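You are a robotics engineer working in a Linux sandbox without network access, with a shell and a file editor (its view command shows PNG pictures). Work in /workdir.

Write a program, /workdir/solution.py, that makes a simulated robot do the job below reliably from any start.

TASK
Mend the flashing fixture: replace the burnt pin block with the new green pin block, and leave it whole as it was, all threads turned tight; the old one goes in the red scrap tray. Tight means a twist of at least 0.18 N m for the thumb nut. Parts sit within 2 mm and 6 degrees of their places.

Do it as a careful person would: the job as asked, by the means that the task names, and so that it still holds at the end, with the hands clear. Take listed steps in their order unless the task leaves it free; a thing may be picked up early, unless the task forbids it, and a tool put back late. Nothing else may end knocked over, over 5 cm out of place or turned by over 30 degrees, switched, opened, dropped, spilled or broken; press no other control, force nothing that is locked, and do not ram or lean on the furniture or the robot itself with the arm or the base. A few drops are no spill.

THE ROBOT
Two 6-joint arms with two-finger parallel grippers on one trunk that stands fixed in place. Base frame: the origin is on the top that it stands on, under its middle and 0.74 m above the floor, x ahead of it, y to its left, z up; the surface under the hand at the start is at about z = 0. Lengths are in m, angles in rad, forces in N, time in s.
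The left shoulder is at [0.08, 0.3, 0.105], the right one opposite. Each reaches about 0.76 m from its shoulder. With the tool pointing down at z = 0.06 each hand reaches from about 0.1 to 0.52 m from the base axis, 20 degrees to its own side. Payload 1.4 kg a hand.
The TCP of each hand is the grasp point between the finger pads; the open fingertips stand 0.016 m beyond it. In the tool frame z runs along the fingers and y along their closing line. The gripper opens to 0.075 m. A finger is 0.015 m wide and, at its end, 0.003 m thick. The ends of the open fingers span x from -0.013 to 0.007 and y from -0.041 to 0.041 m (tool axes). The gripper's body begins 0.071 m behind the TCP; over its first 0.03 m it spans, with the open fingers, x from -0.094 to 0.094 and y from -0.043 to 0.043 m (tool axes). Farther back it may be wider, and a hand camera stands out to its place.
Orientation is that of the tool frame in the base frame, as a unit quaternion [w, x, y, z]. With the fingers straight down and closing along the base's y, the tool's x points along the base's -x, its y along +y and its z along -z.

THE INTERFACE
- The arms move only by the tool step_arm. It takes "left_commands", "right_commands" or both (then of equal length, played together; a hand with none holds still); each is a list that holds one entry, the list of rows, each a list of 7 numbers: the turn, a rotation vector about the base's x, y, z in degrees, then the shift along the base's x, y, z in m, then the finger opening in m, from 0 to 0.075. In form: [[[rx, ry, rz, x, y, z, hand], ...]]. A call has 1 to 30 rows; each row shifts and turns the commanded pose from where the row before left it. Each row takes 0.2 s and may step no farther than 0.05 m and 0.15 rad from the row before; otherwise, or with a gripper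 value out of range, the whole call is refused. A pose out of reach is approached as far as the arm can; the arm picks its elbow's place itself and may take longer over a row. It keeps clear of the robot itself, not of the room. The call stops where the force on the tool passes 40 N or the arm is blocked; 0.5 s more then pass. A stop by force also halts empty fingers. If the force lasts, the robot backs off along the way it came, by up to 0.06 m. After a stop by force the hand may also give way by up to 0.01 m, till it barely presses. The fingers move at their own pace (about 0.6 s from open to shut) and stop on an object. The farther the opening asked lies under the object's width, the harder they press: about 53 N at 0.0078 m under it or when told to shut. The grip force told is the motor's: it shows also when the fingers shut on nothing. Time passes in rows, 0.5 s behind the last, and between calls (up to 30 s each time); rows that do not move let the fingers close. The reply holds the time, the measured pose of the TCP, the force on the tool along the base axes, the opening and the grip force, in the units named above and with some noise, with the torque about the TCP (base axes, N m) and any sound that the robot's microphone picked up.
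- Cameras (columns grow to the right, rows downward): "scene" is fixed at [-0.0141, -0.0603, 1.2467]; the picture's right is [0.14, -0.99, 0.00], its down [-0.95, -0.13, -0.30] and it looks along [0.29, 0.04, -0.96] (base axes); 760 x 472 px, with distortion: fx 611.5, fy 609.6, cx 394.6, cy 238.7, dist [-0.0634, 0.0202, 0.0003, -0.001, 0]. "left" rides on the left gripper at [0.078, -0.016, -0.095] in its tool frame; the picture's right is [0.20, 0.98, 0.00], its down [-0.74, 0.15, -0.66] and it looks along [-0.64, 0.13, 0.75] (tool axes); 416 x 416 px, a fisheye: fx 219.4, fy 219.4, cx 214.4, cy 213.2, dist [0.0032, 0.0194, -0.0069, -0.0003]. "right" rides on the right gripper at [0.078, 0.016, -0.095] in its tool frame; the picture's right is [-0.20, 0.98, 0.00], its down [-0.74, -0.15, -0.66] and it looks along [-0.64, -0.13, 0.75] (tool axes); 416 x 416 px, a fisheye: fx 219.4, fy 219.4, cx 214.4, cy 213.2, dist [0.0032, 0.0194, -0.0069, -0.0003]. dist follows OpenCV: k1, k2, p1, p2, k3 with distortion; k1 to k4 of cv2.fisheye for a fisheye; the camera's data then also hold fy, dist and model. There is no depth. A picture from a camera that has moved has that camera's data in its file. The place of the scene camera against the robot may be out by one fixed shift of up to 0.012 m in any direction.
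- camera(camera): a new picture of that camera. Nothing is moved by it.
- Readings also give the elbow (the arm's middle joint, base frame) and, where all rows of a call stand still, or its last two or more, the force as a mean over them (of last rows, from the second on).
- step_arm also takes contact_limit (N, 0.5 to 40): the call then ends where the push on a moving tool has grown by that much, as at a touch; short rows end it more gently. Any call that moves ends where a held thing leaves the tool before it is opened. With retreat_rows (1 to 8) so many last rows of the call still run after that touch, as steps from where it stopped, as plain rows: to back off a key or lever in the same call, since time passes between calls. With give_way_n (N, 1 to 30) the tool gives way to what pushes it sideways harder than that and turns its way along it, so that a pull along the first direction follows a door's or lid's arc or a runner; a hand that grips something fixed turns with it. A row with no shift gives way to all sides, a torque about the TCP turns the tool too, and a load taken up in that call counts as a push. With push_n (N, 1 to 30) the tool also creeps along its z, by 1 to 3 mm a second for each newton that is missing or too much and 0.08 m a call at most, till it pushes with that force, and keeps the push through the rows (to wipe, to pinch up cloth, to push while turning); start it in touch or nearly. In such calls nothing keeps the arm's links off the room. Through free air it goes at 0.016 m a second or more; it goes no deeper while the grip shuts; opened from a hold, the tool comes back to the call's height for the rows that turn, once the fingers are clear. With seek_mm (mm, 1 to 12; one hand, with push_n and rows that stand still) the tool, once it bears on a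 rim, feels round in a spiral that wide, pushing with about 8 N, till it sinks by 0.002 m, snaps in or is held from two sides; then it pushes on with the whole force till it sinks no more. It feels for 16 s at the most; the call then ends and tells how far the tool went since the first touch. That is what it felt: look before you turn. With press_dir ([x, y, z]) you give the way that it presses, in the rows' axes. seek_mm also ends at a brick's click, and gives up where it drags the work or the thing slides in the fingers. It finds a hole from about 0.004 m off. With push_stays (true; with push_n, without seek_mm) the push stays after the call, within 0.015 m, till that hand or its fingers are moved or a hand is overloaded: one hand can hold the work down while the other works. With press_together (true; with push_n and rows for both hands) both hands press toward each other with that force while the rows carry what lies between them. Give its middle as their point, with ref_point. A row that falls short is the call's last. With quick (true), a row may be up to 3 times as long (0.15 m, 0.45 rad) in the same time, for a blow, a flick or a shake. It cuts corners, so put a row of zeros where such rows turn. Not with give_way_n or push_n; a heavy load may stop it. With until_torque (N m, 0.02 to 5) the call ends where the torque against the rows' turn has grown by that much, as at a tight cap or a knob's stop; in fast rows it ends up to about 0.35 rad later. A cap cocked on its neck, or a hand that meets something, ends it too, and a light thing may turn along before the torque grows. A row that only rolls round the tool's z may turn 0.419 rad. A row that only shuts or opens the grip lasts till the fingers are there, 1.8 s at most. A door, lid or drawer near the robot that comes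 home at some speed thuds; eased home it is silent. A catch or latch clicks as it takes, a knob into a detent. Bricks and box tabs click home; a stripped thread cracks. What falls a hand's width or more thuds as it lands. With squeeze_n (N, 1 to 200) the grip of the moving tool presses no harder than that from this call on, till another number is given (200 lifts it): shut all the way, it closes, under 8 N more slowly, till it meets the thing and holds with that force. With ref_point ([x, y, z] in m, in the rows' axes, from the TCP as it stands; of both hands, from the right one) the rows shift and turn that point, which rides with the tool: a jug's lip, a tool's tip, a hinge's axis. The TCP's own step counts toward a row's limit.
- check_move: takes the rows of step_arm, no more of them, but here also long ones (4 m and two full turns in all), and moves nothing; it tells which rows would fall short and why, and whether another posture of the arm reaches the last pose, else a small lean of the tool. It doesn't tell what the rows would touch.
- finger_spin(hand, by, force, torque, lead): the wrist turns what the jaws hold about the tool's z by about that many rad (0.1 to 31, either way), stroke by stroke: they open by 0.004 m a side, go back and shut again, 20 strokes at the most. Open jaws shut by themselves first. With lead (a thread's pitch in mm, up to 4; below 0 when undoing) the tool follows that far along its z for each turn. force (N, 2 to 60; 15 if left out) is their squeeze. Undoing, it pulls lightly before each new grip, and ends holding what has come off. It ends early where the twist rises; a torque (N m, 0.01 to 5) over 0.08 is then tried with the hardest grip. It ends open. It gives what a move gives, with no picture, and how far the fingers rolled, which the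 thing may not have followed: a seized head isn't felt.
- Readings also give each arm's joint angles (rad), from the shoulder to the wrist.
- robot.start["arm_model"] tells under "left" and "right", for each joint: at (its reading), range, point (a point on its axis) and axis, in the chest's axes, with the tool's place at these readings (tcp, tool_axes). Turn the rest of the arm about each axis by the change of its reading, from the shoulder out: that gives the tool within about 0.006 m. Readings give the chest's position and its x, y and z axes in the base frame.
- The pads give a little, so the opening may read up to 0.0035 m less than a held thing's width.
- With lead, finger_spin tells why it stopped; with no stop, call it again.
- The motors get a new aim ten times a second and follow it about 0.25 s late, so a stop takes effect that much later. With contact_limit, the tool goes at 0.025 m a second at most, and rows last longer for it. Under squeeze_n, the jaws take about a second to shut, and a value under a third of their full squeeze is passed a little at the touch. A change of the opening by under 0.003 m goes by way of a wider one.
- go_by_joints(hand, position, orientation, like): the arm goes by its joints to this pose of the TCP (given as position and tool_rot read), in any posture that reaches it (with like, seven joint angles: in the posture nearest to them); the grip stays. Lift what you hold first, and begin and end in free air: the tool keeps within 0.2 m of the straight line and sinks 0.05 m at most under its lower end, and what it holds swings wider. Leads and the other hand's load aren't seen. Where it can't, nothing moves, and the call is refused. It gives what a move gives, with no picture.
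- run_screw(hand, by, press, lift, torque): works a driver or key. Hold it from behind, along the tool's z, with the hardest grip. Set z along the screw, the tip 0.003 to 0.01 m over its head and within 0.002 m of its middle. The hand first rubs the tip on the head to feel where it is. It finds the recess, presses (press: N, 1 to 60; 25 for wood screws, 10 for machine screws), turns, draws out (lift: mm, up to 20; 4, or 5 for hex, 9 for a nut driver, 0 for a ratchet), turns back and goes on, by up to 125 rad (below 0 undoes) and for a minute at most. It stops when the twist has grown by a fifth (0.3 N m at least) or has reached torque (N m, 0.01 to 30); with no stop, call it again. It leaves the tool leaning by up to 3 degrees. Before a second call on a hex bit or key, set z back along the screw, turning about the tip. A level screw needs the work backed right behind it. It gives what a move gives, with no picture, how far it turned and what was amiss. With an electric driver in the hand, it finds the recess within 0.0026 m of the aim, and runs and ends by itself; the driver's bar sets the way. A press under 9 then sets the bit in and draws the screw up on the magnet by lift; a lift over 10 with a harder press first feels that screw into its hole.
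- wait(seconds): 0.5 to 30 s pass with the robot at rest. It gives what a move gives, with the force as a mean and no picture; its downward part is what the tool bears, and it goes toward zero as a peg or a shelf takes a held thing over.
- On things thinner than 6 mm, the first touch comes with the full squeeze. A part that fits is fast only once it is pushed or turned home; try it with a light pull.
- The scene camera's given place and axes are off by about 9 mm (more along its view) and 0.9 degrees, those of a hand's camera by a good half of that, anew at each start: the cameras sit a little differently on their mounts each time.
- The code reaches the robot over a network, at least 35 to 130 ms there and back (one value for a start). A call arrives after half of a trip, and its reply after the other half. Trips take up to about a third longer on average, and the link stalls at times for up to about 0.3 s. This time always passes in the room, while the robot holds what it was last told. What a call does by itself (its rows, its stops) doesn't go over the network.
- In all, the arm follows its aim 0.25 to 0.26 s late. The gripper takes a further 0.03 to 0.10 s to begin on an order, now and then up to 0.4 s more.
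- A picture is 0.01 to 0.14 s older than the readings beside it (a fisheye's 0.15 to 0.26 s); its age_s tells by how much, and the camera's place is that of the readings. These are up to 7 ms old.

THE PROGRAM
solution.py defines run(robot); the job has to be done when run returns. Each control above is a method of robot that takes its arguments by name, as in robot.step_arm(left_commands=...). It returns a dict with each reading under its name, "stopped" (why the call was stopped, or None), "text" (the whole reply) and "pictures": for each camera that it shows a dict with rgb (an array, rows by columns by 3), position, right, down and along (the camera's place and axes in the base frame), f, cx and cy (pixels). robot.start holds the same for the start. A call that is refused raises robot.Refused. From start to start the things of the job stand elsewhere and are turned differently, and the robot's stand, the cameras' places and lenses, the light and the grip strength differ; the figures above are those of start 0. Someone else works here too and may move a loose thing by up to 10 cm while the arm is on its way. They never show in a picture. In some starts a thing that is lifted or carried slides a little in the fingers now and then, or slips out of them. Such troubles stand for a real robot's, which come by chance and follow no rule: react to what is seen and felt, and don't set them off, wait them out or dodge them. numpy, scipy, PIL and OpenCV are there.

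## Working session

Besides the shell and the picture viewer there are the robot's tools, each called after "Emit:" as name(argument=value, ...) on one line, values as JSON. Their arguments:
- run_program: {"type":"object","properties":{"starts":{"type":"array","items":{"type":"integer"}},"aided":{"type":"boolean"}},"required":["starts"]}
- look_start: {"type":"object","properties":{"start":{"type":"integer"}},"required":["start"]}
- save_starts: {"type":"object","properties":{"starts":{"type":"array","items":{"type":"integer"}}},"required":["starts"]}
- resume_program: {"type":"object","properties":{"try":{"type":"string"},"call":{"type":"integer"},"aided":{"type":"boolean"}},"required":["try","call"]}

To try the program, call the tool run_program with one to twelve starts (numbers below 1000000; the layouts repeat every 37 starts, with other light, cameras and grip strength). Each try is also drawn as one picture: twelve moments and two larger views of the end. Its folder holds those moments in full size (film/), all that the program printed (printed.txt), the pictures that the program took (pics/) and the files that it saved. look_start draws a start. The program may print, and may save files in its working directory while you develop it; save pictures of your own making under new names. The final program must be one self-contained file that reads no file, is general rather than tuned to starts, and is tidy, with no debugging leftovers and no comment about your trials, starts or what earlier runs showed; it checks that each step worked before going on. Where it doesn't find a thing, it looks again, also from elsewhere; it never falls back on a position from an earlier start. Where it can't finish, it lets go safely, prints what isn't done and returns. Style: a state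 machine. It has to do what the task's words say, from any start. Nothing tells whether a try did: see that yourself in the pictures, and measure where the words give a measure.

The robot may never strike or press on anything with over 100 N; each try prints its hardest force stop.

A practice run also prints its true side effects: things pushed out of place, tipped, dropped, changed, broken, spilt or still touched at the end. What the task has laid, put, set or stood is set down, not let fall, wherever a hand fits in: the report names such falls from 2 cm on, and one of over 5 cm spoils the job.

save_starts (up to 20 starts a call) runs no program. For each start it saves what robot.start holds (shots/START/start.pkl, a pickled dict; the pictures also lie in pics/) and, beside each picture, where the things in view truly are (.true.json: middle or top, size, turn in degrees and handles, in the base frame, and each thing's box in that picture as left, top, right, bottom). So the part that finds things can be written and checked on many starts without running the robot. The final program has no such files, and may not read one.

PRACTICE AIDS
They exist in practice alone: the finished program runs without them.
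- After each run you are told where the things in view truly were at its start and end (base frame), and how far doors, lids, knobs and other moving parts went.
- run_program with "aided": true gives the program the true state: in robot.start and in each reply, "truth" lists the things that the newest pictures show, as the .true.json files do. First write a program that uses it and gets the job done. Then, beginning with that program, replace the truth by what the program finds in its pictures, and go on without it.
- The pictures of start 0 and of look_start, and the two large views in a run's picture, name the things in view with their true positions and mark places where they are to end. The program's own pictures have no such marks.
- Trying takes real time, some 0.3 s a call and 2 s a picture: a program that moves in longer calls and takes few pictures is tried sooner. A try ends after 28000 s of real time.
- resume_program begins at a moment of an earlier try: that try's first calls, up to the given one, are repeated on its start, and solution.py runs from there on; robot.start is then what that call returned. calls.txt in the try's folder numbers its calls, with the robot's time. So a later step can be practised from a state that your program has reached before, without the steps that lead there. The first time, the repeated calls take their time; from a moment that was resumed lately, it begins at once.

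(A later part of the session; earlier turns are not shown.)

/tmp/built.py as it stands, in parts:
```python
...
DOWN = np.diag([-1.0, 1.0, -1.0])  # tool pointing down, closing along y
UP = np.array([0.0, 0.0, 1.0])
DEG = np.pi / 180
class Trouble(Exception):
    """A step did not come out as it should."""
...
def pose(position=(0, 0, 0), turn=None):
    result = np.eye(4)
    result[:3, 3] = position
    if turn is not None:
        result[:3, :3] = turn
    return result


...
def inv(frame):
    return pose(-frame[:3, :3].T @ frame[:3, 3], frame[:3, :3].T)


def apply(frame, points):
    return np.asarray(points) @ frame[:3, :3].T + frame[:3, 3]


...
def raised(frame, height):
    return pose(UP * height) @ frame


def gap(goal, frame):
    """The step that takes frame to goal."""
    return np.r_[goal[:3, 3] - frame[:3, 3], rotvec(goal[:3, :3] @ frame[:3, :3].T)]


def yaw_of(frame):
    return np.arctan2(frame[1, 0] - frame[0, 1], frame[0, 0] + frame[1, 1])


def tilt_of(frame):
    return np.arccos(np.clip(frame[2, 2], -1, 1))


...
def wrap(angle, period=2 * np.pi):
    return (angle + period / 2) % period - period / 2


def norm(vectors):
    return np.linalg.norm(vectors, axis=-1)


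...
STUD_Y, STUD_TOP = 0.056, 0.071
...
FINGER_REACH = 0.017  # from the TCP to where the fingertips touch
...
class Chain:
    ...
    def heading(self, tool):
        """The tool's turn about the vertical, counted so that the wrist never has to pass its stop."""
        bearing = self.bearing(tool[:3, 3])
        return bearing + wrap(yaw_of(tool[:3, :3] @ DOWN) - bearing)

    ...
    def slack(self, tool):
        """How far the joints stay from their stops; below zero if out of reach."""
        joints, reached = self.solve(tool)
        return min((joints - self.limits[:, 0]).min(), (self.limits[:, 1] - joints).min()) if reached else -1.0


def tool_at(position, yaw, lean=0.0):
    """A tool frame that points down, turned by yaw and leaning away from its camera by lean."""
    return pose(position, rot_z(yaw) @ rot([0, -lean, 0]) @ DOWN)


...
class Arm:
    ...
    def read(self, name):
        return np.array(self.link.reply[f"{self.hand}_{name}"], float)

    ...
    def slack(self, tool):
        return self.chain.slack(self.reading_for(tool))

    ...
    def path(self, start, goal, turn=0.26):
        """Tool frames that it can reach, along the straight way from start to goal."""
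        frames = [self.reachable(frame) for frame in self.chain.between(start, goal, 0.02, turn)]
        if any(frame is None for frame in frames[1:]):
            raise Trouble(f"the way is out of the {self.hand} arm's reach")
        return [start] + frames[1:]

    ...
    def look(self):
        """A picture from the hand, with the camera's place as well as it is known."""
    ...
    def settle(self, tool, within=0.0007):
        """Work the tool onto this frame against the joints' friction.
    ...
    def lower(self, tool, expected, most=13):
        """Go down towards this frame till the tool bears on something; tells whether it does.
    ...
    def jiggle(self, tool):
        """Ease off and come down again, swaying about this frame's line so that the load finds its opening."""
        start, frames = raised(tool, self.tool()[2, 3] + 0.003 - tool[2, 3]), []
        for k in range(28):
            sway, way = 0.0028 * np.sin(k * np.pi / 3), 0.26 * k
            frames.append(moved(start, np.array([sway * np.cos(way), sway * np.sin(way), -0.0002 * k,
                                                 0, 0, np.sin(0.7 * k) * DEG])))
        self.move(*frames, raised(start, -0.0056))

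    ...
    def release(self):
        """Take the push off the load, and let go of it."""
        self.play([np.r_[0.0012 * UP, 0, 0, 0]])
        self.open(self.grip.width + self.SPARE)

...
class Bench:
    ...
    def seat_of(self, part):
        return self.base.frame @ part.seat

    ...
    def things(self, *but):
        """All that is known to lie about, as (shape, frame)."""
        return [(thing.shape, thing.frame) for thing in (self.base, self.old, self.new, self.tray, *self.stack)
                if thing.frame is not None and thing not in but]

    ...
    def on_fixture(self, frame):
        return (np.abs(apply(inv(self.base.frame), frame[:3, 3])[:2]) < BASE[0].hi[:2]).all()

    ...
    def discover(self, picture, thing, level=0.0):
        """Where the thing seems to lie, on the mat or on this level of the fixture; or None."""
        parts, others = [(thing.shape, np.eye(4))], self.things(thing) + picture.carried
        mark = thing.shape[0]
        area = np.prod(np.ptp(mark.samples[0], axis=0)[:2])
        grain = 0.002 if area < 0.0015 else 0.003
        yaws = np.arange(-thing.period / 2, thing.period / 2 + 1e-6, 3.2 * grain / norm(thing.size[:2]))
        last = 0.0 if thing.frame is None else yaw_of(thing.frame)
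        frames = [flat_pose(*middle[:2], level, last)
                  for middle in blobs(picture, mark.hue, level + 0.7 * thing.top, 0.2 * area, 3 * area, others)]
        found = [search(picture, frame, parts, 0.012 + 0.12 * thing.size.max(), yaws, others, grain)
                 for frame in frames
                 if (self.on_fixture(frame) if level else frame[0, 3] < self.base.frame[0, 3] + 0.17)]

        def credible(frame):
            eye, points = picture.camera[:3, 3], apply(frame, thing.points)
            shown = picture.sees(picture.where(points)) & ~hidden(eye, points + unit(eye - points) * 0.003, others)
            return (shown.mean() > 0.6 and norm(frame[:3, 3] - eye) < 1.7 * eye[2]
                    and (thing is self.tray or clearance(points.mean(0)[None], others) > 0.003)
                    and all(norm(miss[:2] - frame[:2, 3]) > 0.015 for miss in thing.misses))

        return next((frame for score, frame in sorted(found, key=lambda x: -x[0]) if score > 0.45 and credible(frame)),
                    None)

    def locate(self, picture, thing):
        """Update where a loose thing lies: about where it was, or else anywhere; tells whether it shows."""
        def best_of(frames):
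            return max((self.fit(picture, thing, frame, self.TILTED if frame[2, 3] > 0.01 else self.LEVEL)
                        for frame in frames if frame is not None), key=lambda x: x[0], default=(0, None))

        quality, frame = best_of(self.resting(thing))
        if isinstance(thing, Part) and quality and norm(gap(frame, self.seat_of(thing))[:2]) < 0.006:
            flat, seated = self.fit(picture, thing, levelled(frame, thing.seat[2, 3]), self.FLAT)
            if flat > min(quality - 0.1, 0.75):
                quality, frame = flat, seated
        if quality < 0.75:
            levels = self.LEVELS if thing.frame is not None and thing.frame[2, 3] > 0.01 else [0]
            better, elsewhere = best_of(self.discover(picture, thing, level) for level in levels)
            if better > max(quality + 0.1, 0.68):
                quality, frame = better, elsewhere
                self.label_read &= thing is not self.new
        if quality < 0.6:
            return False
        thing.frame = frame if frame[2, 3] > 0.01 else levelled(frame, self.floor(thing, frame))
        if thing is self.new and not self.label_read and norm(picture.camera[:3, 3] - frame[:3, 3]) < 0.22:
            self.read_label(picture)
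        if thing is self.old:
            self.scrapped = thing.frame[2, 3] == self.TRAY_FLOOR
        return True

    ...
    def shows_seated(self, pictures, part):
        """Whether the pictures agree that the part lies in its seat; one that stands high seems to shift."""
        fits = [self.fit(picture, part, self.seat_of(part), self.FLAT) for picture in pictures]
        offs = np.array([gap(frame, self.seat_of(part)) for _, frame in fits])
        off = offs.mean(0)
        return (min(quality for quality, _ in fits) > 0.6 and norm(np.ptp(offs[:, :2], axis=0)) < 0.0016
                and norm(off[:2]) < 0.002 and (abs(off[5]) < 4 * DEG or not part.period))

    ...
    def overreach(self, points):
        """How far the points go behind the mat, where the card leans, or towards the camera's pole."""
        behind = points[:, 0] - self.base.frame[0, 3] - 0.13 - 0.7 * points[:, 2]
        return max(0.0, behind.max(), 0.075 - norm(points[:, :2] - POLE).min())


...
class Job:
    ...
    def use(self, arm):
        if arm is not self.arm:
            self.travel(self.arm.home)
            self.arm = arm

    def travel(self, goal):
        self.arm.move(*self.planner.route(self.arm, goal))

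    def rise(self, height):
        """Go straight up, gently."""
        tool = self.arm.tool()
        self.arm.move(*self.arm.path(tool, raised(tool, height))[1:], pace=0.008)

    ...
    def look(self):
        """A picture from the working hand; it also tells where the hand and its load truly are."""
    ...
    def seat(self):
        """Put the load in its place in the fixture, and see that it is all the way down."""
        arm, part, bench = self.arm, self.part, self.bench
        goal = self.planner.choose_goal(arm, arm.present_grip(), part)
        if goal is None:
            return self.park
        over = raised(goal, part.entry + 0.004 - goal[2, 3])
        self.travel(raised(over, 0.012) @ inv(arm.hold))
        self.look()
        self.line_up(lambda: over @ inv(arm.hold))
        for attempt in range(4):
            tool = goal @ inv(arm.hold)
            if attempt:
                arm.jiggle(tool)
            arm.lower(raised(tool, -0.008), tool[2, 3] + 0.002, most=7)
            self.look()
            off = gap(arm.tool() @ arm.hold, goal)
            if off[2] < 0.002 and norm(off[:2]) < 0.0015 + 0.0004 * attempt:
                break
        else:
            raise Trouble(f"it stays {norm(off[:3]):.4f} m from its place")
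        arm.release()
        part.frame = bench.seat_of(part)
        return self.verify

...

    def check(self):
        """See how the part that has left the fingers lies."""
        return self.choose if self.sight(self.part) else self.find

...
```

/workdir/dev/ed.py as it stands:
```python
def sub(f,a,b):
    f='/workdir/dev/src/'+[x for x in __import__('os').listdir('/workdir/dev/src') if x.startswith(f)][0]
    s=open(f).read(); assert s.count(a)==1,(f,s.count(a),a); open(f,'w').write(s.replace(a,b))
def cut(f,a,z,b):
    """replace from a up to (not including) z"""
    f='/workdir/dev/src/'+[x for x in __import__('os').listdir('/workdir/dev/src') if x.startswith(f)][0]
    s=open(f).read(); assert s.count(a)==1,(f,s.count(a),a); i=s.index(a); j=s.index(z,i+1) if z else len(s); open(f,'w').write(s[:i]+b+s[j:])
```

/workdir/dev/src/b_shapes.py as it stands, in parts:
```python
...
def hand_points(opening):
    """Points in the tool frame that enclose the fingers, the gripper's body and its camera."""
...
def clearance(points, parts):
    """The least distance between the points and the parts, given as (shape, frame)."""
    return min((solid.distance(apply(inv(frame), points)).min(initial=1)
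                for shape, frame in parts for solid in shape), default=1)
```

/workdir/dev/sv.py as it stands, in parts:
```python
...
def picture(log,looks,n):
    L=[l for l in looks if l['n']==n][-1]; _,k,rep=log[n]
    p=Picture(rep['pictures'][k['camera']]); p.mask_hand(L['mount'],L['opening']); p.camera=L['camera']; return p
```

View /workdir/v/a.png

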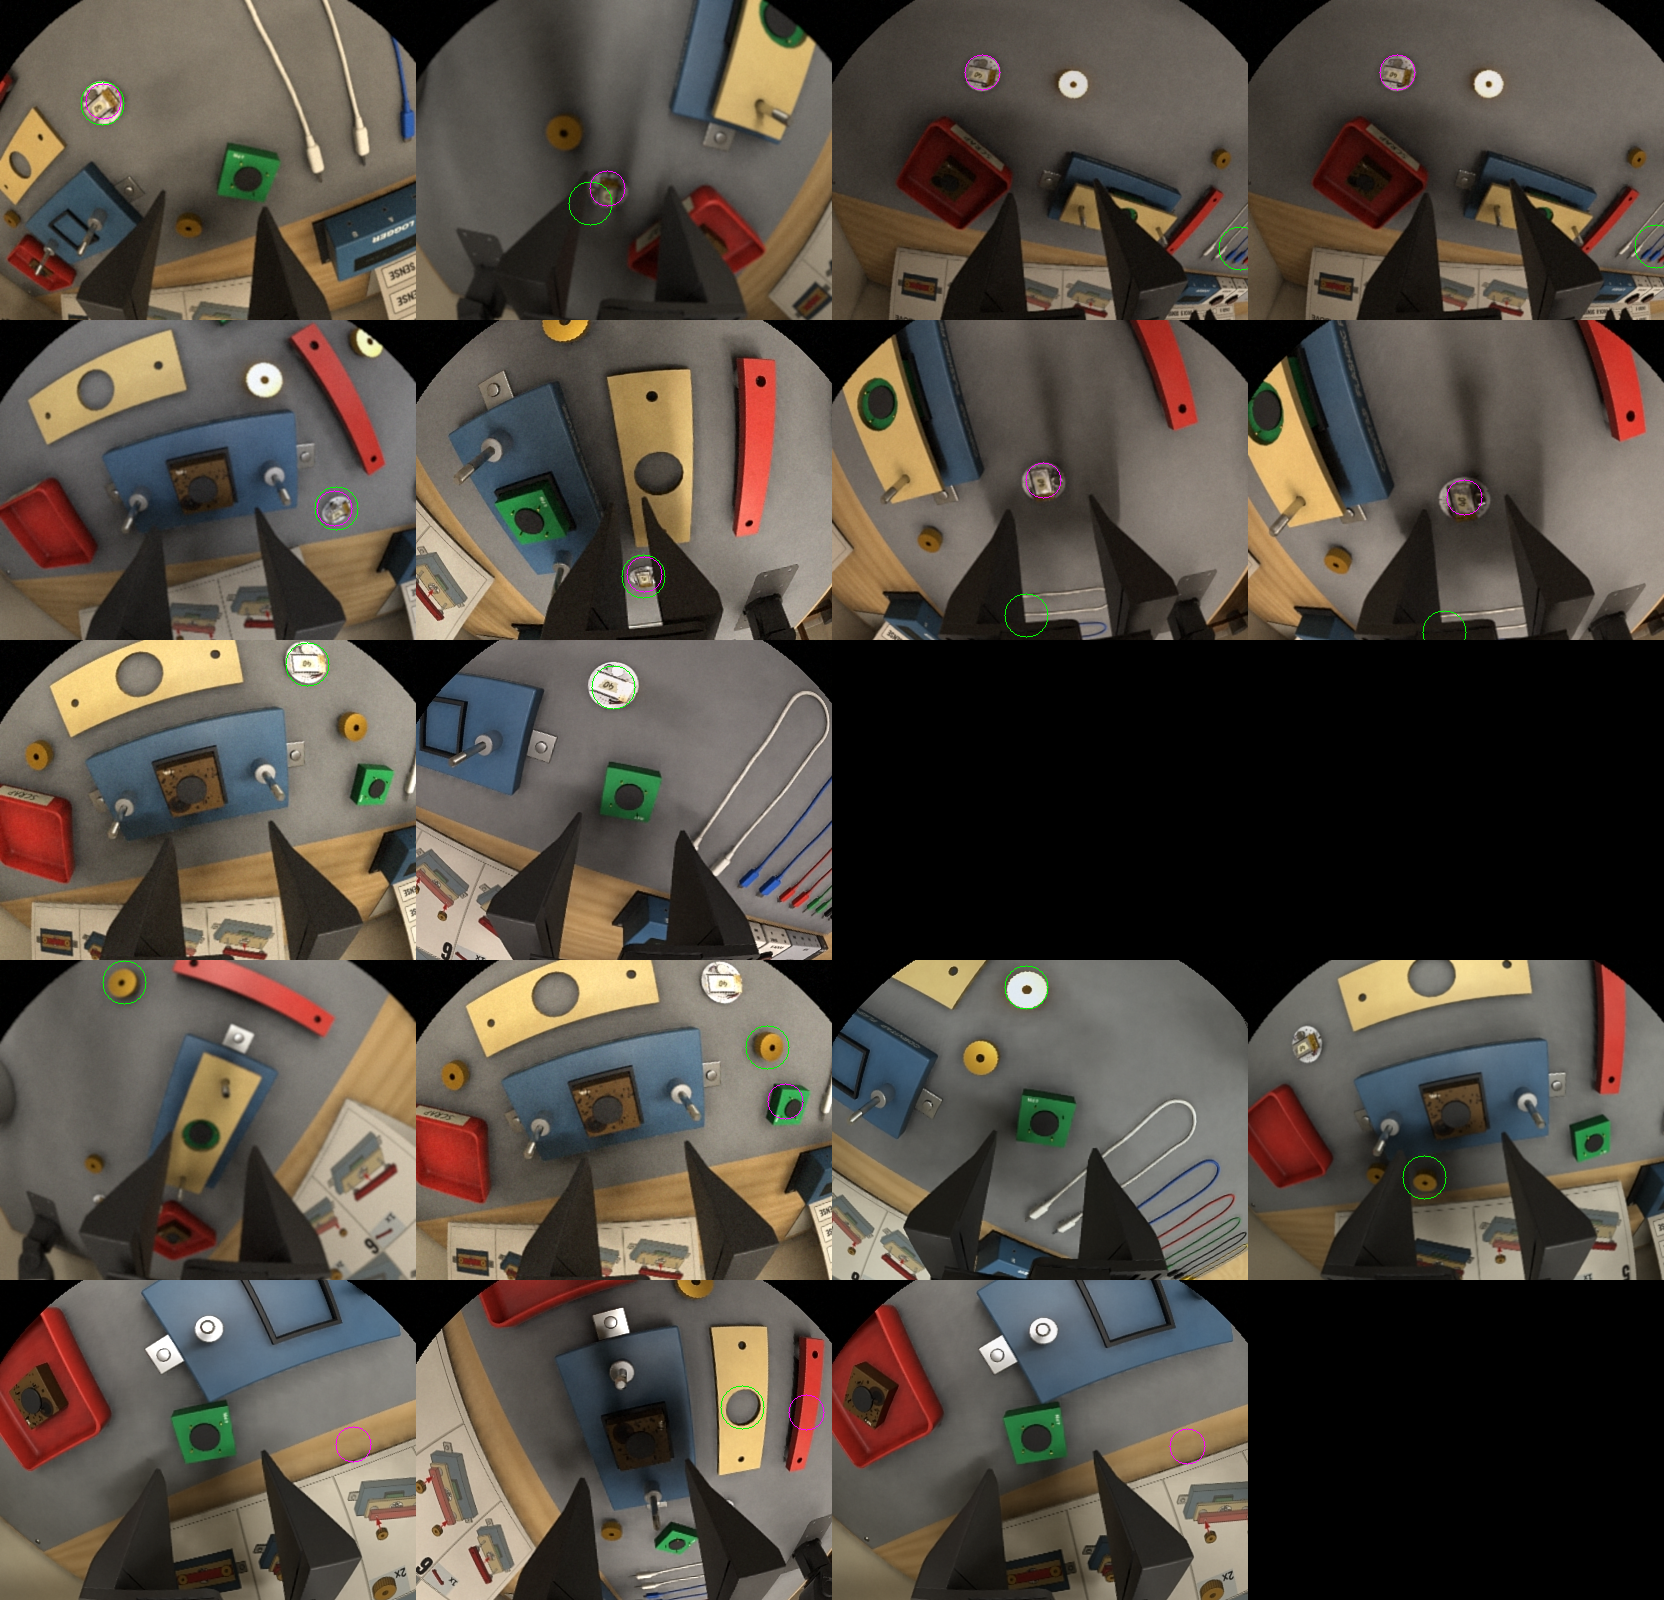

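```bash
cd /workdir/dev; cat > /tmp/e7.py <<'E'
import sys; sys.path.insert(0,'/workdir/dev')
from ed import *
sub('e_','''                 if (self.on_fixture(frame) if level else frame[0, 3] < self.base.frame[0, 3] + 0.17)]''','''                 if (self.on_fixture(frame) if level else frame[0, 3] < farthest)]''')
sub('e_','''        last = 0.0 if thing.frame is None else yaw_of(thing.frame)
''','''        last = 0.0 if thing.frame is None else yaw_of(thing.frame)
        farthest = self.base.frame[0, 3] + (0.14 if thing is self.plate else 0.19)  # the wood behind is tan too
''')
sub('e_','        if quality < 0.75:\n','        if quality < 0.85:\n')
cut('g_','        for attempt in range(4):\n            tool = goal','    def check(self):','''        for attempt in range(3):
            tool = goal @ inv(arm.hold)
            if attempt:
                arm.jiggle(tool)
            arm.lower(raised(tool, -0.008), tool[2, 3] + 0.002, most=7)
            self.look()
            off = gap(arm.tool() @ arm.hold, goal)
            if norm(off[:2]) > 0.0016 + 0.0003 * self.troubles[part]:
                break
            if off[2] < 0.002:
                arm.release()
                part.frame = bench.seat_of(part)
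                return self.verify
        raise Trouble(f"it stays {norm(off[:3]):.4f} m from its place")

    def verify(self):
        """See that the part has stayed in its seat; from two sides unless the studs hold it."""
        arm, part = self.arm, self.part
        self.rise(0.03)
        place = np.r_[part.frame[:2, 3], max(arm.tool()[2, 3], 0.1)]
        bearing = arm.chain.bearing(place)
        turn = wrap(arm.chain.heading(arm.tool()) - bearing)
        pictures, needed = [], 1 if part.entry == STUD_TOP else 2
        for swing in (0, 100, 10, 90):
            if swing:
                self.travel(tool_at(place, bearing + turn - np.copysign(swing * DEG, turn)))
            pictures.append(self.look())
            if len(pictures) >= needed and self.bench.shows_seated(pictures[-needed:], part):
                part.seated = True
                return self.choose
        raise Trouble("it does not sit in its place")

''')
sub('e_','''        return (min(quality for quality, _ in fits) > 0.6 and norm(np.ptp(offs[:, :2], axis=0)) < 0.0016
                and norm(off[:2]) < 0.002 and (abs(off[5]) < 4 * DEG or not part.period))''','''        return (all(picture.oriented and quality > 0.6 for picture, (quality, _) in zip(pictures, fits))
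                and norm(np.ptp(offs[:, :2], axis=0)) < 0.0016
                and norm(off[:2]) < 0.002 and (abs(off[5]) < 4 * DEG or not part.period))''')
sub('d_','0.0028 * np.sin(k * np.pi / 3)','0.0022 * np.sin(k * np.pi / 3)')
E
python3 /tmp/e7.py; cat > ex5.py <<'E'
from lib import *
def go(job,r):
    arm=job.arms[0]; job.use(arm); b=job.bench
    for opening in (0.04,):
        arm.opening=opening
        for yaw,lean in((-10,0),(-10,30),(-10,38),(-10,44),(-10,50),(-10,-30),(-10,-38),(-10,-44),(-10,-50)):
            p=b.base.frame[:3,3]+[-.12,.03,0]; yaw=arm.chain.bearing(p)+(90*DEG if lean>=0 else -90*DEG)*1
            best=None
            for y in arm.chain.bearing(p)+np.arange(-110,111,10)*DEG:
                t=tool_at(p,y,lean*DEG)@pose(-UP*FINGER_REACH); pts=apply(t,hand_points(opening)); s=min(arm.slack(t),arm.slack(raised(t,.04)),.15)
                c=clearance(pts,b.things()); sc=min(c,.03)*5+s-20*b.overreach(pts)
                if best is None or sc>best[0]: best=(sc,t,y,s,c)
            _,t,y,s,c=best
            try:
                job.travel(raised(t,.05)); q=job.look().oriented; arm.settle(raised(t,.03)); q2=job.look().oriented
                x=arm.lower(raised(t,-.01),t[2,3]+.03); q3=job.look().oriented; T=arm.tool()
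                tips=apply(T,[[sx*.0057,sy*.02,.017] for sx in(-1,1) for sy in(-1,1)])[:,2].min(); body=apply(T,[[sx*.094,sy*.043,-.071] for sx in(-1,1) for sy in(-1,1)])[:,2].min()
                print('lean',lean,'yaw',round((y-arm.chain.bearing(p))/DEG),'slack',round(s,2),'clear',round(c,3),x,q,q2,q3,'tip',round(tips*1000,1),'body',round(body*1000,1),'tilt',round(tilt_of(T[:3,:3]@DOWN)/DEG,1),arm.read('ft_torque'),arm.read('wrist_force'))
                job.rise(.04)
            except Trouble as e: print(lean,e)
E
echo '{"exp":"ex5"}' > cfg.json; python3 -c "import devrun"
```

```text
(no output)
```

Emit:
run_program(starts=[12], aided=true)

```text
start 12: the program ran to its end; ended at 188 s after 104 calls; force stops 1, the hardest at 54 N; side effects: fx nut0 is still touched; picture: runs/021_start12/film.png
truly, at the start (base frame, m): green pin block middle [0.448, 0.176, 0.009], turned -19.0 degrees; nest plate middle [0.35, -0.01, 0.037], turned -90.0 degrees; reference board middle [0.35, -0.01, 0.041], turned -90.0 degrees; red bridge middle [0.35, -0.01, 0.05], turned -90.0 degrees; thumb nut middle [0.35, 0.046, 0.066], turned -90.0 degrees; thumb nut middle [0.35, -0.066, 0.066], turned -90.0 degrees; red scrap tray top [0.335, -0.196, 0.004], turned -83.0 degrees; white plug middle [0.401, 0.291, 0.005], turned -90.0 degrees; white plug middle [0.401, 0.245, 0.005], turned -90.0 degrees; blue plug middle [0.398, 0.345, 0.005], turned -90.0 degrees; blue plug middle [0.397, 0.391, 0.005], turned -90.0 degrees; red scrap tray middle [0.335, -0.196, 0.014], turned -83.0 degrees; white lead middle [0.279, 0.268, 0.002]; docked watch head middle [0.519, 0.42, 0.051], turned -20.0 degrees; blue lead middle [0.279, 0.368, 0.002]; red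 plug middle [0.398, 0.445, 0.005], turned -90.0 degrees
truly, at the end (base frame, m): green pin block middle [0.448, 0.176, 0.009], turned -19.0 degrees; nest plate middle [0.35, -0.01, 0.037], turned -90.0 degrees; reference board middle [0.35, -0.01, 0.041], turned -90.0 degrees; red bridge middle [0.35, -0.01, 0.05], turned -90.0 degrees; thumb nut middle [0.35, 0.046, 0.066], turned -87.0 degrees; thumb nut middle [0.35, -0.066, 0.066], turned -90.0 degrees; burnt pin block middle [0.35, -0.01, 0.027], turned -90.0 degrees; red scrap tray top [0.335, -0.196, 0.004], turned -83.0 degrees; red scrap tray middle [0.335, -0.196, 0.014], turned -83.0 degrees; white lead middle [0.279, 0.268, 0.002]; white plug middle [0.401, 0.245, 0.005], turned -90.0 degrees; fixture leaflet middle [0.645, -0.082, 0.133], turned -95.0 degrees; white plug middle [0.401, 0.291, 0.005], turned -90.0 degrees; blue lead middle [0.279, 0.368, 0.002]; blue plug middle [0.398, 0.345, 0.005], turned -90.0 degrees; blue plug middle [0.397, 0.391, 0.005], turned -90.0 degrees
lean 38 yaw -60 slack 0.15 clear 0.031 True True True True tip 2.4 body 15.6 tilt 38.8 [ 0.01  0.01 -0.01] [-1lean 44 yaw -40 slack 0.15 clear 0.034 True True True True tip 2.0 body 3.8 tilt 44.0 [ 0.07  0.1  -0.05] [1. lean 50 yaw -30 slack 0.15 clear 0.037 True True True True tip 1.1 body -10.7 tilt 50.3 [ 0.02 -0.01 -0.02] [-lean -30 yaw -70 slack 0.15 clear 0.055 True True True True tip 4.8 body 35.4 tilt 30.7 [0.   0.07 0.02] [-0.6lean -38 yaw -70 slack 0.11 clear 0.055 True True True True tip 6.9 body 21.9 tilt 38.0 [ 0.   -0.02  0.03] [-lean -44 yaw -70 slack 0.03 clear 0.055 True True True True tip 18.3 body 20.4 tilt 43.9 [-0.06  0.03  0.02] [-50 the left arm did not get through: stopped in row 13 (left hand):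 the force on the tool passed its limit at
```

```bash
cd /workdir; ls; cat solution.py; cat dev/cfg.json; wc -l dev/src/*.py; ls runs 2>/dev/null | tail -5; ls dev
```

```text
crop.py
dev
mont.py
pics
pp.sh
runs
shots
solution.py
start0
v
import sys; sys.path.insert(0,'/workdir/dev')
import devrun
def run(robot):
    devrun.go(robot)
{"exp":"ex5"}
   99 dev/src/a_geometry.py
  162 dev/src/b_shapes.py
  317 dev/src/c_pictures.py
  352 dev/src/d_arm.py
  277 dev/src/e_bench.py
   93 dev/src/f_plan.py
  464 dev/src/g_job.py
 1764 total
019_start26
019_start6
020_start1
020_start12
021_start12
__pycache__
cfg.json
core.py
devrun.py
ed.py
ex1.py
ex2.py
ex3.py
ex4.py
ex5.py
fing.pkl
harness.py
kin.pkl
lg.py
lib.py
lv.py
m1.py
m2.py
m3.py
old
p12.pkl
pv.py
r1.py
r2.py
r3.py
rob.py
src
src_bak1
src_bak2
src_bak3
src_bak4
sv.py
t1.py
t10.py
t11.py
t12.py
t13.py
t14.py
t15.py
t16.py
t17.py
t18.py
t19.py
t2.py
t20.py
t3.py
t4.py
t5.py
t6.py
t7.py
t8.py
t9.py
vis.py
```

```bash
cd /workdir; cat dev/src/g_job.py
```

```text
# ---------------------------------------------------------------- the job

class Job:
    """The state machine. Each state does one step, checks it and returns the next state."""

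    # Places to look from: x and y from the fixture, the height and the turn. y and turn are the left arm's.
    VIEWS = [(-0.06, 0.11, 0.125, -30), (0.02, 0.05, 0.125, 0), (0.0, 0.03, 0.12, -80)]
    MORE_VIEWS = [(0.04, 0.18, 0.14, 0), (-0.1, 0.2, 0.14, -30), (-0.1, 0.02, 0.14, -90), (0.03, 0.26, 0.14, 60)]
    PATIENCE = 10  # troubles with one part before giving up
    REPEATS = 30  # of one state with one part before giving up
    SWING = 100 * DEG  # of the wrist, to either side
    TIGHT = 0.35  # N m as read, the wrist's friction included

    def __init__(self, robot):
        self.link, self.bench = Link(robot), Bench()
        self.arms = [Arm(self.link, "left"), Arm(self.link, "right")]
        self.planner = Planner(self.bench, self.arms)
        self.arm = self.arms[0]  # the one at work; the other waits at home
        self.part = self.grip = None
        self.troubles, self.visits = Counter(), Counter()

    def run(self):
        state = self.begin
        while state:
            state = self.advance(state)

    def advance(self, state):
        self.visits[state.__name__, self.part] += 1
        try:
            following = state()
        except Trouble as trouble:
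            print(f"{state.__name__}, {self.part.name if self.part else 'bench'}: {trouble}")
            self.troubles[self.part] += 1
            if state in (self.pick, self.grasp):
                self.planner.failures[self.part, self.arm, self.grip.kind] += 1
            following = self.recover
        stuck = self.troubles[self.part] >= self.PATIENCE or max(self.visits.values()) >= self.REPEATS
        return self.give_up if stuck and following else following

    # What the states share

    def use(self, arm):
        if arm is not self.arm:
            self.travel(self.arm.home)
            self.arm = arm

    def travel(self, goal):
        self.arm.move(*self.planner.route(self.arm, goal))

    def rise(self, height):
        """Go straight up, gently."""
        tool = self.arm.tool()
        self.arm.move(*self.arm.path(tool, raised(tool, height))[1:], pace=0.008)

    def view(self, arm, x, y, z, turn):
        self.use(arm)
        self.travel(self.bench.base.frame @ tool_at((x, y * arm.side, z), turn * arm.side * DEG))

    def look(self):
        """A picture from the working hand; it also tells where the hand and its load truly are."""
        arm, marks = self.arm, self.bench.landmarks()
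        picture = arm.look()
        if arm.load and not arm.find_hold(picture):
            print(f"the {arm.load.name} does not show clearly in the fingers")
        picture.carried = arm.carried()
        picture.oriented = arm.take_bearings(picture, [(mark.shape, mark.frame) for mark in marks],
                                             self.bench.things(*marks) + picture.carried).good
        picture.carried = arm.carried()
        return picture

    def sight(self, part):
        """Look at a part that the hand is near; tells whether both are placed."""
        picture = self.look()
        if part.seated:
            return picture.oriented
        if not self.bench.locate(picture, part):
            return False
        if not self.bench.on_fixture(part.frame):
            self.arm.take_bearings(picture, [(part.shape, part.frame)], self.bench.things(part))
        return True

    def line_up(self, goal):
        """Bring the tool onto the frame that goal() gives, by looking and correcting."""
        for _ in range(4):
            self.arm.settle(goal())
            oriented = self.look().oriented
            error = gap(goal(), self.arm.tool())
            if oriented and norm(error[:2]) < 0.0009 and abs(error[2]) < 0.0015 and abs(error[5]) < 0.6 * DEG:
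                return
        if not oriented:
            raise Trouble("the fixture does not show")

    def hunt(self, thing):
        """Look for a thing from all round, first with the hand at work."""
        arms = [self.arm] if self.arm.load else sorted(self.arms, key=lambda arm: arm is not self.arm)
        for views in (self.VIEWS, self.MORE_VIEWS):
            for arm in arms:
                for view in views:
                    self.view(arm, *view)
                    if self.bench.locate(self.look(), thing) and (thing is not self.bench.new or self.bench.label_read):
                        return
        raise Trouble(f"the {thing.name} was not found")

    def nut_height(self, nut):
        """Look how high the nut sits on its stud; where it does not show, the height reckoned from its turns."""
        picture = self.look()
        quality, frame = self.bench.fit(picture, nut, nut.frame, spread(0.3, 0.3, 3, 0.5, 0.5, 0.1))
        return frame[2, 3] if quality > 0.6 and picture.oriented else nut.frame[2, 3]

    def on_nut(self, nut, turn):
        """The tool frame for gripping the nut with the wrist turned by so much."""
        place = nut.frame[:3, 3] + nut.grips[0].tool[:3, 3]
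        return tool_at(place, self.arm.chain.bearing(place) + turn)

    def wind_up(self, nut, turn):
        """Bring the open fingers round the nut with the wrist turned by so much."""
        arm, tool = self.arm, self.on_nut(nut, turn)
        arm.opening = nut.grips[0].opening
        if norm(gap(tool, arm.tool())[:3]) > 0.01:
            self.travel(raised(tool, 0.025))
            self.look()
            arm.move(*arm.path(arm.tool(), tool)[1:], pace=0.008)
            if not self.look().oriented:
                raise Trouble("the fixture does not show")
        else:
            arm.roll(tool_at(tool[:3, 3], arm.chain.heading(arm.tool())), tool)
        arm.settle(arm.path(arm.tool(), tool)[-1], 0.002)

    def stroke(self, nut, sense, squeeze):
        """Turn the nut by one swing of the wrist, down the thread if sense is 1 and up if it is -1."""
        arm, start = self.arm, self.on_nut(nut, sense * self.SWING)
        self.wind_up(nut, sense * self.SWING)
        nut.frame = raised(nut.frame, -sense * self.SWING / np.pi * nut.PITCH)
        arm.opening = 0.0
        arm.roll(start, self.on_nut(nut, -sense * self.SWING), squeeze_n=squeeze)
        if abs(arm.read("opening") - nut.WIDTH) > 0.004:
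            raise Trouble("the fingers have lost it")

    def feel(self, tool, height):
        """Touch the level that lies this far under the fingertips' place, and go up from there."""
        arm, level = self.arm, raised(tool, -height)
        arm.lower(raised(level, -0.005), level[2, 3] + 0.0025)
        touched = arm.tool()[2, 3]
        if touched > level[2, 3] + 0.006:
            raise Trouble("the hand meets something on the way down")
        if height > 0.002:
            arm.settle(raised(tool, touched - level[2, 3] + 0.0008))
        else:
            arm.move(arm.sink_to(touched + 0.001))

    def lift(self):
        """Draw the part that the fingers are shut on clear; tells whether it came. If not, they let go."""
        arm, part, grip, tool = self.arm, self.part, self.grip, self.arm.tool()
        step = gap(inv(tool) @ part.frame, inv(grip.tool)) * [1, 0, 1, 0, 1, 0]
        arm.take(part, grip, moved(inv(grip.tool), step))
        seated, part.seated = part.seated, False
        if not arm.draw(raised(tool, self.bench.headroom(part, part.frame))):
            arm.move(tool, pace=0.008)
            part.seated = seated
            arm.open(grip.opening)
            return False
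        part.frame, part.misses = None, []
        self.planner.failures.clear()
        self.look()
        return True

    def set_down(self, frame):
        """Lower the load onto this frame, which lies just below, and let go."""
        arm, part = self.arm, self.arm.load
        tool = frame @ inv(arm.hold)
        if not arm.lower(raised(tool, -0.01), tool[2, 3] + 0.004):
            raise Trouble("it met nothing to rest on")
        if arm.tool()[2, 3] > tool[2, 3] + 0.007:
            raise Trouble("it met something on the way down")
        part.frame = levelled(arm.tool() @ arm.hold, frame[2, 3])
        arm.release()
        self.rise(0.04)

    # States

    def begin(self):
        """Find the fixture in the scene camera's picture or, failing that, from the hands."""
        bench, picture = self.bench, Picture(self.link.shot("scene"))
        others = [(arm, y) for y in (0.15, 0.05) for arm in self.arms]
        while not bench.find_fixture(picture):
            if not others:
                raise Trouble("the fixture was not found")
            arm, y = others.pop(0)
            self.use(arm)
            self.travel(tool_at((0.3, y * arm.side, 0.14), 0))
            picture = arm.look()
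        for thing in (bench.tray, bench.new):
            thing.frame = bench.discover(picture, thing)
        return self.survey

    def survey(self):
        """Look round with both hands for the tray, the green block and room for the parts."""
        bench = self.bench
        for arm in self.arms:
            mounted = False
            for view in self.VIEWS:
                self.view(arm, *view)
                mounted = mounted or arm.find_mount()
                picture = self.look()
                if picture.oriented:
                    for thing in (bench.tray, bench.new):
                        if thing.frame is None or norm(thing.frame[:2, 3] - picture.camera[:2, 3]) < 0.15:
                            bench.locate(picture, thing)
                    bench.note_mat(picture)
            if not mounted:
                raise Trouble(f"the {arm.hand} fingers do not show clearly")
        return self.allot

    def allot(self):
        """Keep the handiest room on the mat for the parts that are hardest to place."""
        for thing in (self.bench.tray, self.bench.new):
            if thing.frame is None:
                self.hunt(thing)
        for part in (self.bench.plate, self.bench.bridge, self.bench.board):
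            hold = self.planner.choose_hold(part, False)
            part.spot = self.planner.choose_spot(hold.arm, hold.grip, part)
        return self.choose

    def choose(self):
        """Pick the next part to work on, and the arm for it."""
        bench, due = self.bench, self.bench.due()
        if not due:
            return self.inspect
        part = self.part = due[0]
        if part in bench.nuts and part.seated:
            self.use(self.planner.spinner(part))
            return self.screw if bench.scrapped else self.unscrew
        _, arm, self.grip = self.planner.choose_hold(part, bench.scrapped or part is bench.old)
        self.use(arm)
        return self.pick

    def unscrew(self):
        """Turn the nut till it has climbed to the end of its thread, and lift it off."""
        nut = self.part
        nut.tight = False
        self.stroke(nut, -1, nut.squeeze)
        while nut.frame[2, 3] < nut.seat[2, 3]:
            self.stroke(nut, -1, nut.squeeze)
        nut.frame = self.bench.seat_of(nut)
        self.grip = nut.grips[0]._replace(tool=inv(nut.frame) @ self.on_nut(nut, self.SWING))
        if self.lift():
            return self.deliver
        nut.frame = levelled(nut.frame, min(self.nut_height(nut) + 0.001, nut.seat[2, 3]))
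        return self.unscrew

    def pick(self):
        """Bring the open fingers down round the part."""
        arm, part, grip, bench = self.arm, self.part, self.grip, self.bench
        planned, nested = part.frame, part is bench.board and bench.at_seat(part, part.frame)
        arm.opening = grip.width + arm.SPARE if nested else grip.opening
        self.travel(raised(planned @ grip.tool, 0.045))
        if not self.sight(part):
            part.misses.append(planned[:3, 3])
            return self.find
        if part is bench.new and not bench.label_read:
            return self.find
        change = gap(part.frame, planned)
        if norm(change[:3]) > 0.015 or abs(change[5]) > 10 * DEG:
            return self.choose
        # For a thin part the height is felt out: on the board's own disc in the nest, else on the mat.
        ledge = BOARD_DISC if nested else 0.0 if part.top < 0.01 and part.frame[2, 3] == 0 else None
        tips = grip.tool[2, 3] - FINGER_REACH
        for height in (part.top - tips + 0.006, 0.0 if ledge is None else 0.002):
            arm.move(*arm.path(arm.tool(), raised(part.frame @ grip.tool, height))[1:], pace=0.008)
            if not self.sight(part):
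                raise Trouble("it does not show under the hand")
            arm.settle(raised(part.frame @ grip.tool, height))
        if ledge is not None:
            self.feel(part.frame @ grip.tool, part.grips[0].tool[2, 3] - FINGER_REACH - ledge)
        return self.grasp

    def grasp(self):
        """Shut the fingers, a little higher if they catch on something wider, and lift the part."""
        arm, part, wide = self.arm, self.part, self.arm.opening
        for _ in range(3):
            excess = arm.shut(part.squeeze) - self.grip.width
            if -0.004 < excess < 0.002:
                break
            arm.open(wide)
            if excess < 0:
                raise Trouble("the fingers have missed it")
            arm.settle(raised(arm.tool(), 0.0015))
        else:
            raise Trouble("the fingers do not get to its sides")
        if self.lift():
            return self.deliver
        if part in self.bench.nuts and self.bench.at_seat(part, part.frame):
            part.frame, part.seated = self.bench.seat_of(part), True
        raise Trouble("it does not come away")

    def deliver(self):
        """Decide where the load goes."""
        arm, part = self.arm, self.part
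        if not self.bench.scrapped and part is not self.bench.old:
            return self.park
        if self.planner.choose_goal(arm, arm.present_grip(), part) is None:
            return self.park
        return self.discard if part is self.bench.old else self.seat

    def park(self):
        """Put the load down on bare mat."""
        arm, part, bench = self.arm, self.part, self.bench
        part.spot = self.planner.choose_spot(arm, arm.present_grip(), part)
        self.travel(raised(part.spot, 0.035) @ inv(arm.hold))
        bench.note_strays(self.look())
        if not bench.is_free(part, part.spot):
            raise Trouble("the spot is taken")
        arm.move(*arm.path(arm.tool(), raised(part.spot, 0.008) @ inv(arm.hold))[1:], pace=0.008)
        self.set_down(part.spot)
        part.spot = None
        return self.check

    def discard(self):
        """Put the burnt block down in the tray."""
        arm, bench = self.arm, self.bench
        for height in (0.06, 0.035):
            goal = self.planner.choose_goal(arm, arm.present_grip(), bench.old)
            if goal is None:
                return self.park
            self.travel(raised(goal, height) @ inv(arm.hold))
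            if not bench.locate(self.look(), bench.tray):
                self.hunt(bench.tray)
                return self.deliver
        goal = flat_pose(*bench.tray.frame[:2, 3], bench.TRAY_FLOOR, yaw_of(goal))
        if norm(gap(goal, arm.tool() @ arm.hold)[:2]) > 0.012:
            raise Trouble("the tray has moved")
        arm.move(*arm.path(arm.tool(), raised(goal, 0.008) @ inv(arm.hold))[1:], pace=0.008)
        self.set_down(goal)
        return self.check

    def seat(self):
        """Put the load in its place in the fixture, and see that it is all the way down."""
        arm, part, bench = self.arm, self.part, self.bench
        goal = self.planner.choose_goal(arm, arm.present_grip(), part)
        if goal is None:
            return self.park
        over = raised(goal, part.entry + 0.004 - goal[2, 3])
        self.travel(raised(over, 0.012) @ inv(arm.hold))
        self.look()
        self.line_up(lambda: over @ inv(arm.hold))
        for attempt in range(3):
            tool = goal @ inv(arm.hold)
            if attempt:
                arm.jiggle(tool)
            arm.lower(raised(tool, -0.008), tool[2, 3] + 0.002, most=7)
            self.look()
            off = gap(arm.tool() @ arm.hold, goal)
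            if norm(off[:2]) > 0.0016 + 0.0003 * self.troubles[part]:
                break
            if off[2] < 0.002:
                arm.release()
                part.frame = bench.seat_of(part)
                return self.verify
        raise Trouble(f"it stays {norm(off[:3]):.4f} m from its place")

    def verify(self):
        """See that the part has stayed in its seat; from two sides unless the studs hold it."""
        arm, part = self.arm, self.part
        self.rise(0.03)
        place = np.r_[part.frame[:2, 3], max(arm.tool()[2, 3], 0.1)]
        bearing = arm.chain.bearing(place)
        turn = wrap(arm.chain.heading(arm.tool()) - bearing)
        pictures, needed = [], 1 if part.entry == STUD_TOP else 2
        for swing in (0, 100, 10, 90):
            if swing:
                self.travel(tool_at(place, bearing + turn - np.copysign(swing * DEG, turn)))
            pictures.append(self.look())
            if len(pictures) >= needed and self.bench.shows_seated(pictures[-needed:], part):
                part.seated = True
                return self.choose
        raise Trouble("it does not sit in its place")

    def check(self):
        """See how the part that has left the fingers lies."""
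        return self.choose if self.sight(self.part) else self.find

    def screw(self):
        """Run the nut down with a light grip, which slips before it could do harm."""
        nut = self.part
        while nut.frame[2, 3] > nut.HOME + 0.0003:
            self.stroke(nut, 1, 12)
        return self.tighten

    def tighten(self):
        """Turn the nut in small steps till it takes the torque, and see that it is down."""
        nut, arm = self.part, self.arm
        for _ in range(4):
            self.wind_up(nut, self.SWING)
            nut.frame = levelled(nut.frame, max(self.nut_height(nut) - 0.0005, nut.HOME))
            if nut.frame[2, 3] > nut.HOME + 0.002:
                return self.screw
            if abs(arm.shut(60) - nut.WIDTH) > 0.004:
                raise Trouble("the fingers have missed it")
            turn, step = self.SWING, 6 * DEG
            while turn > -self.SWING:
                turn -= step
                arm.move(arm.reachable(self.on_nut(nut, turn)))
                torque = arm.read("ft_torque")[2]
                if torque > self.TIGHT:
                    arm.open(nut.grips[0].opening)
                    nut.frame, nut.tight = levelled(nut.frame, nut.HOME), True
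                    self.rise(0.02)
                    return self.choose
                step = (5 if torque > 0.13 else 16) * DEG
        raise Trouble("it does not come tight")

    def find(self):
        """Look for a part that is not where it was."""
        self.hunt(self.part)
        return self.choose

    def inspect(self):
        """Look over the finished work."""
        bench = self.bench
        self.part = bench.old
        self.hunt(bench.tray)
        if not bench.locate(self.look(), bench.old):
            self.hunt(bench.old)
        return self.choose if bench.due() else self.finish

    def recover(self):
        """Get clear of the work, and go on from how things stand."""
        arm, part = self.arm, self.part
        if not arm.load:
            arm.open(max(arm.opening, 0.035))
        if arm.tool()[2, 3] < 0.11:
            self.rise(0.025)
        if part is None:
            return self.begin if self.bench.base.frame is None else self.survey
        if arm.load:
            return self.deliver
        return self.choose if part.seated else self.check

    def give_up(self):
        """Put down what is held, draw back and tell what is left to do."""
        arm, bench = self.arm, self.bench
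        with suppress(Trouble):
            if arm.load:
                self.park()
        with suppress(Trouble):
            if arm.load:
                arm.lower(arm.sink_to(FINGER_REACH), arm.tool()[2, 3])
        with suppress(Trouble):
            arm.open(max(arm.opening, 0.035))
            self.travel(arm.home)
        left = [f"the {part.name} is not {'in the tray' if part is bench.old else 'in its place'}"
                for part in (bench.old, bench.new, *bench.stack)
                if not (bench.scrapped if part is bench.old else part.seated)]
        left += [f"the {nut.name} is not tight" for nut in bench.nuts if not nut.tight]
        print("Not done:", "; ".join(left) or "the last check")

    def finish(self):
        """Take the hand clear of the work."""
        self.travel(self.arm.home)
        print("Done: the green pin block is fitted, both nuts are tight and the burnt block is in the tray.")


def run(robot):
    Job(robot).run()
```

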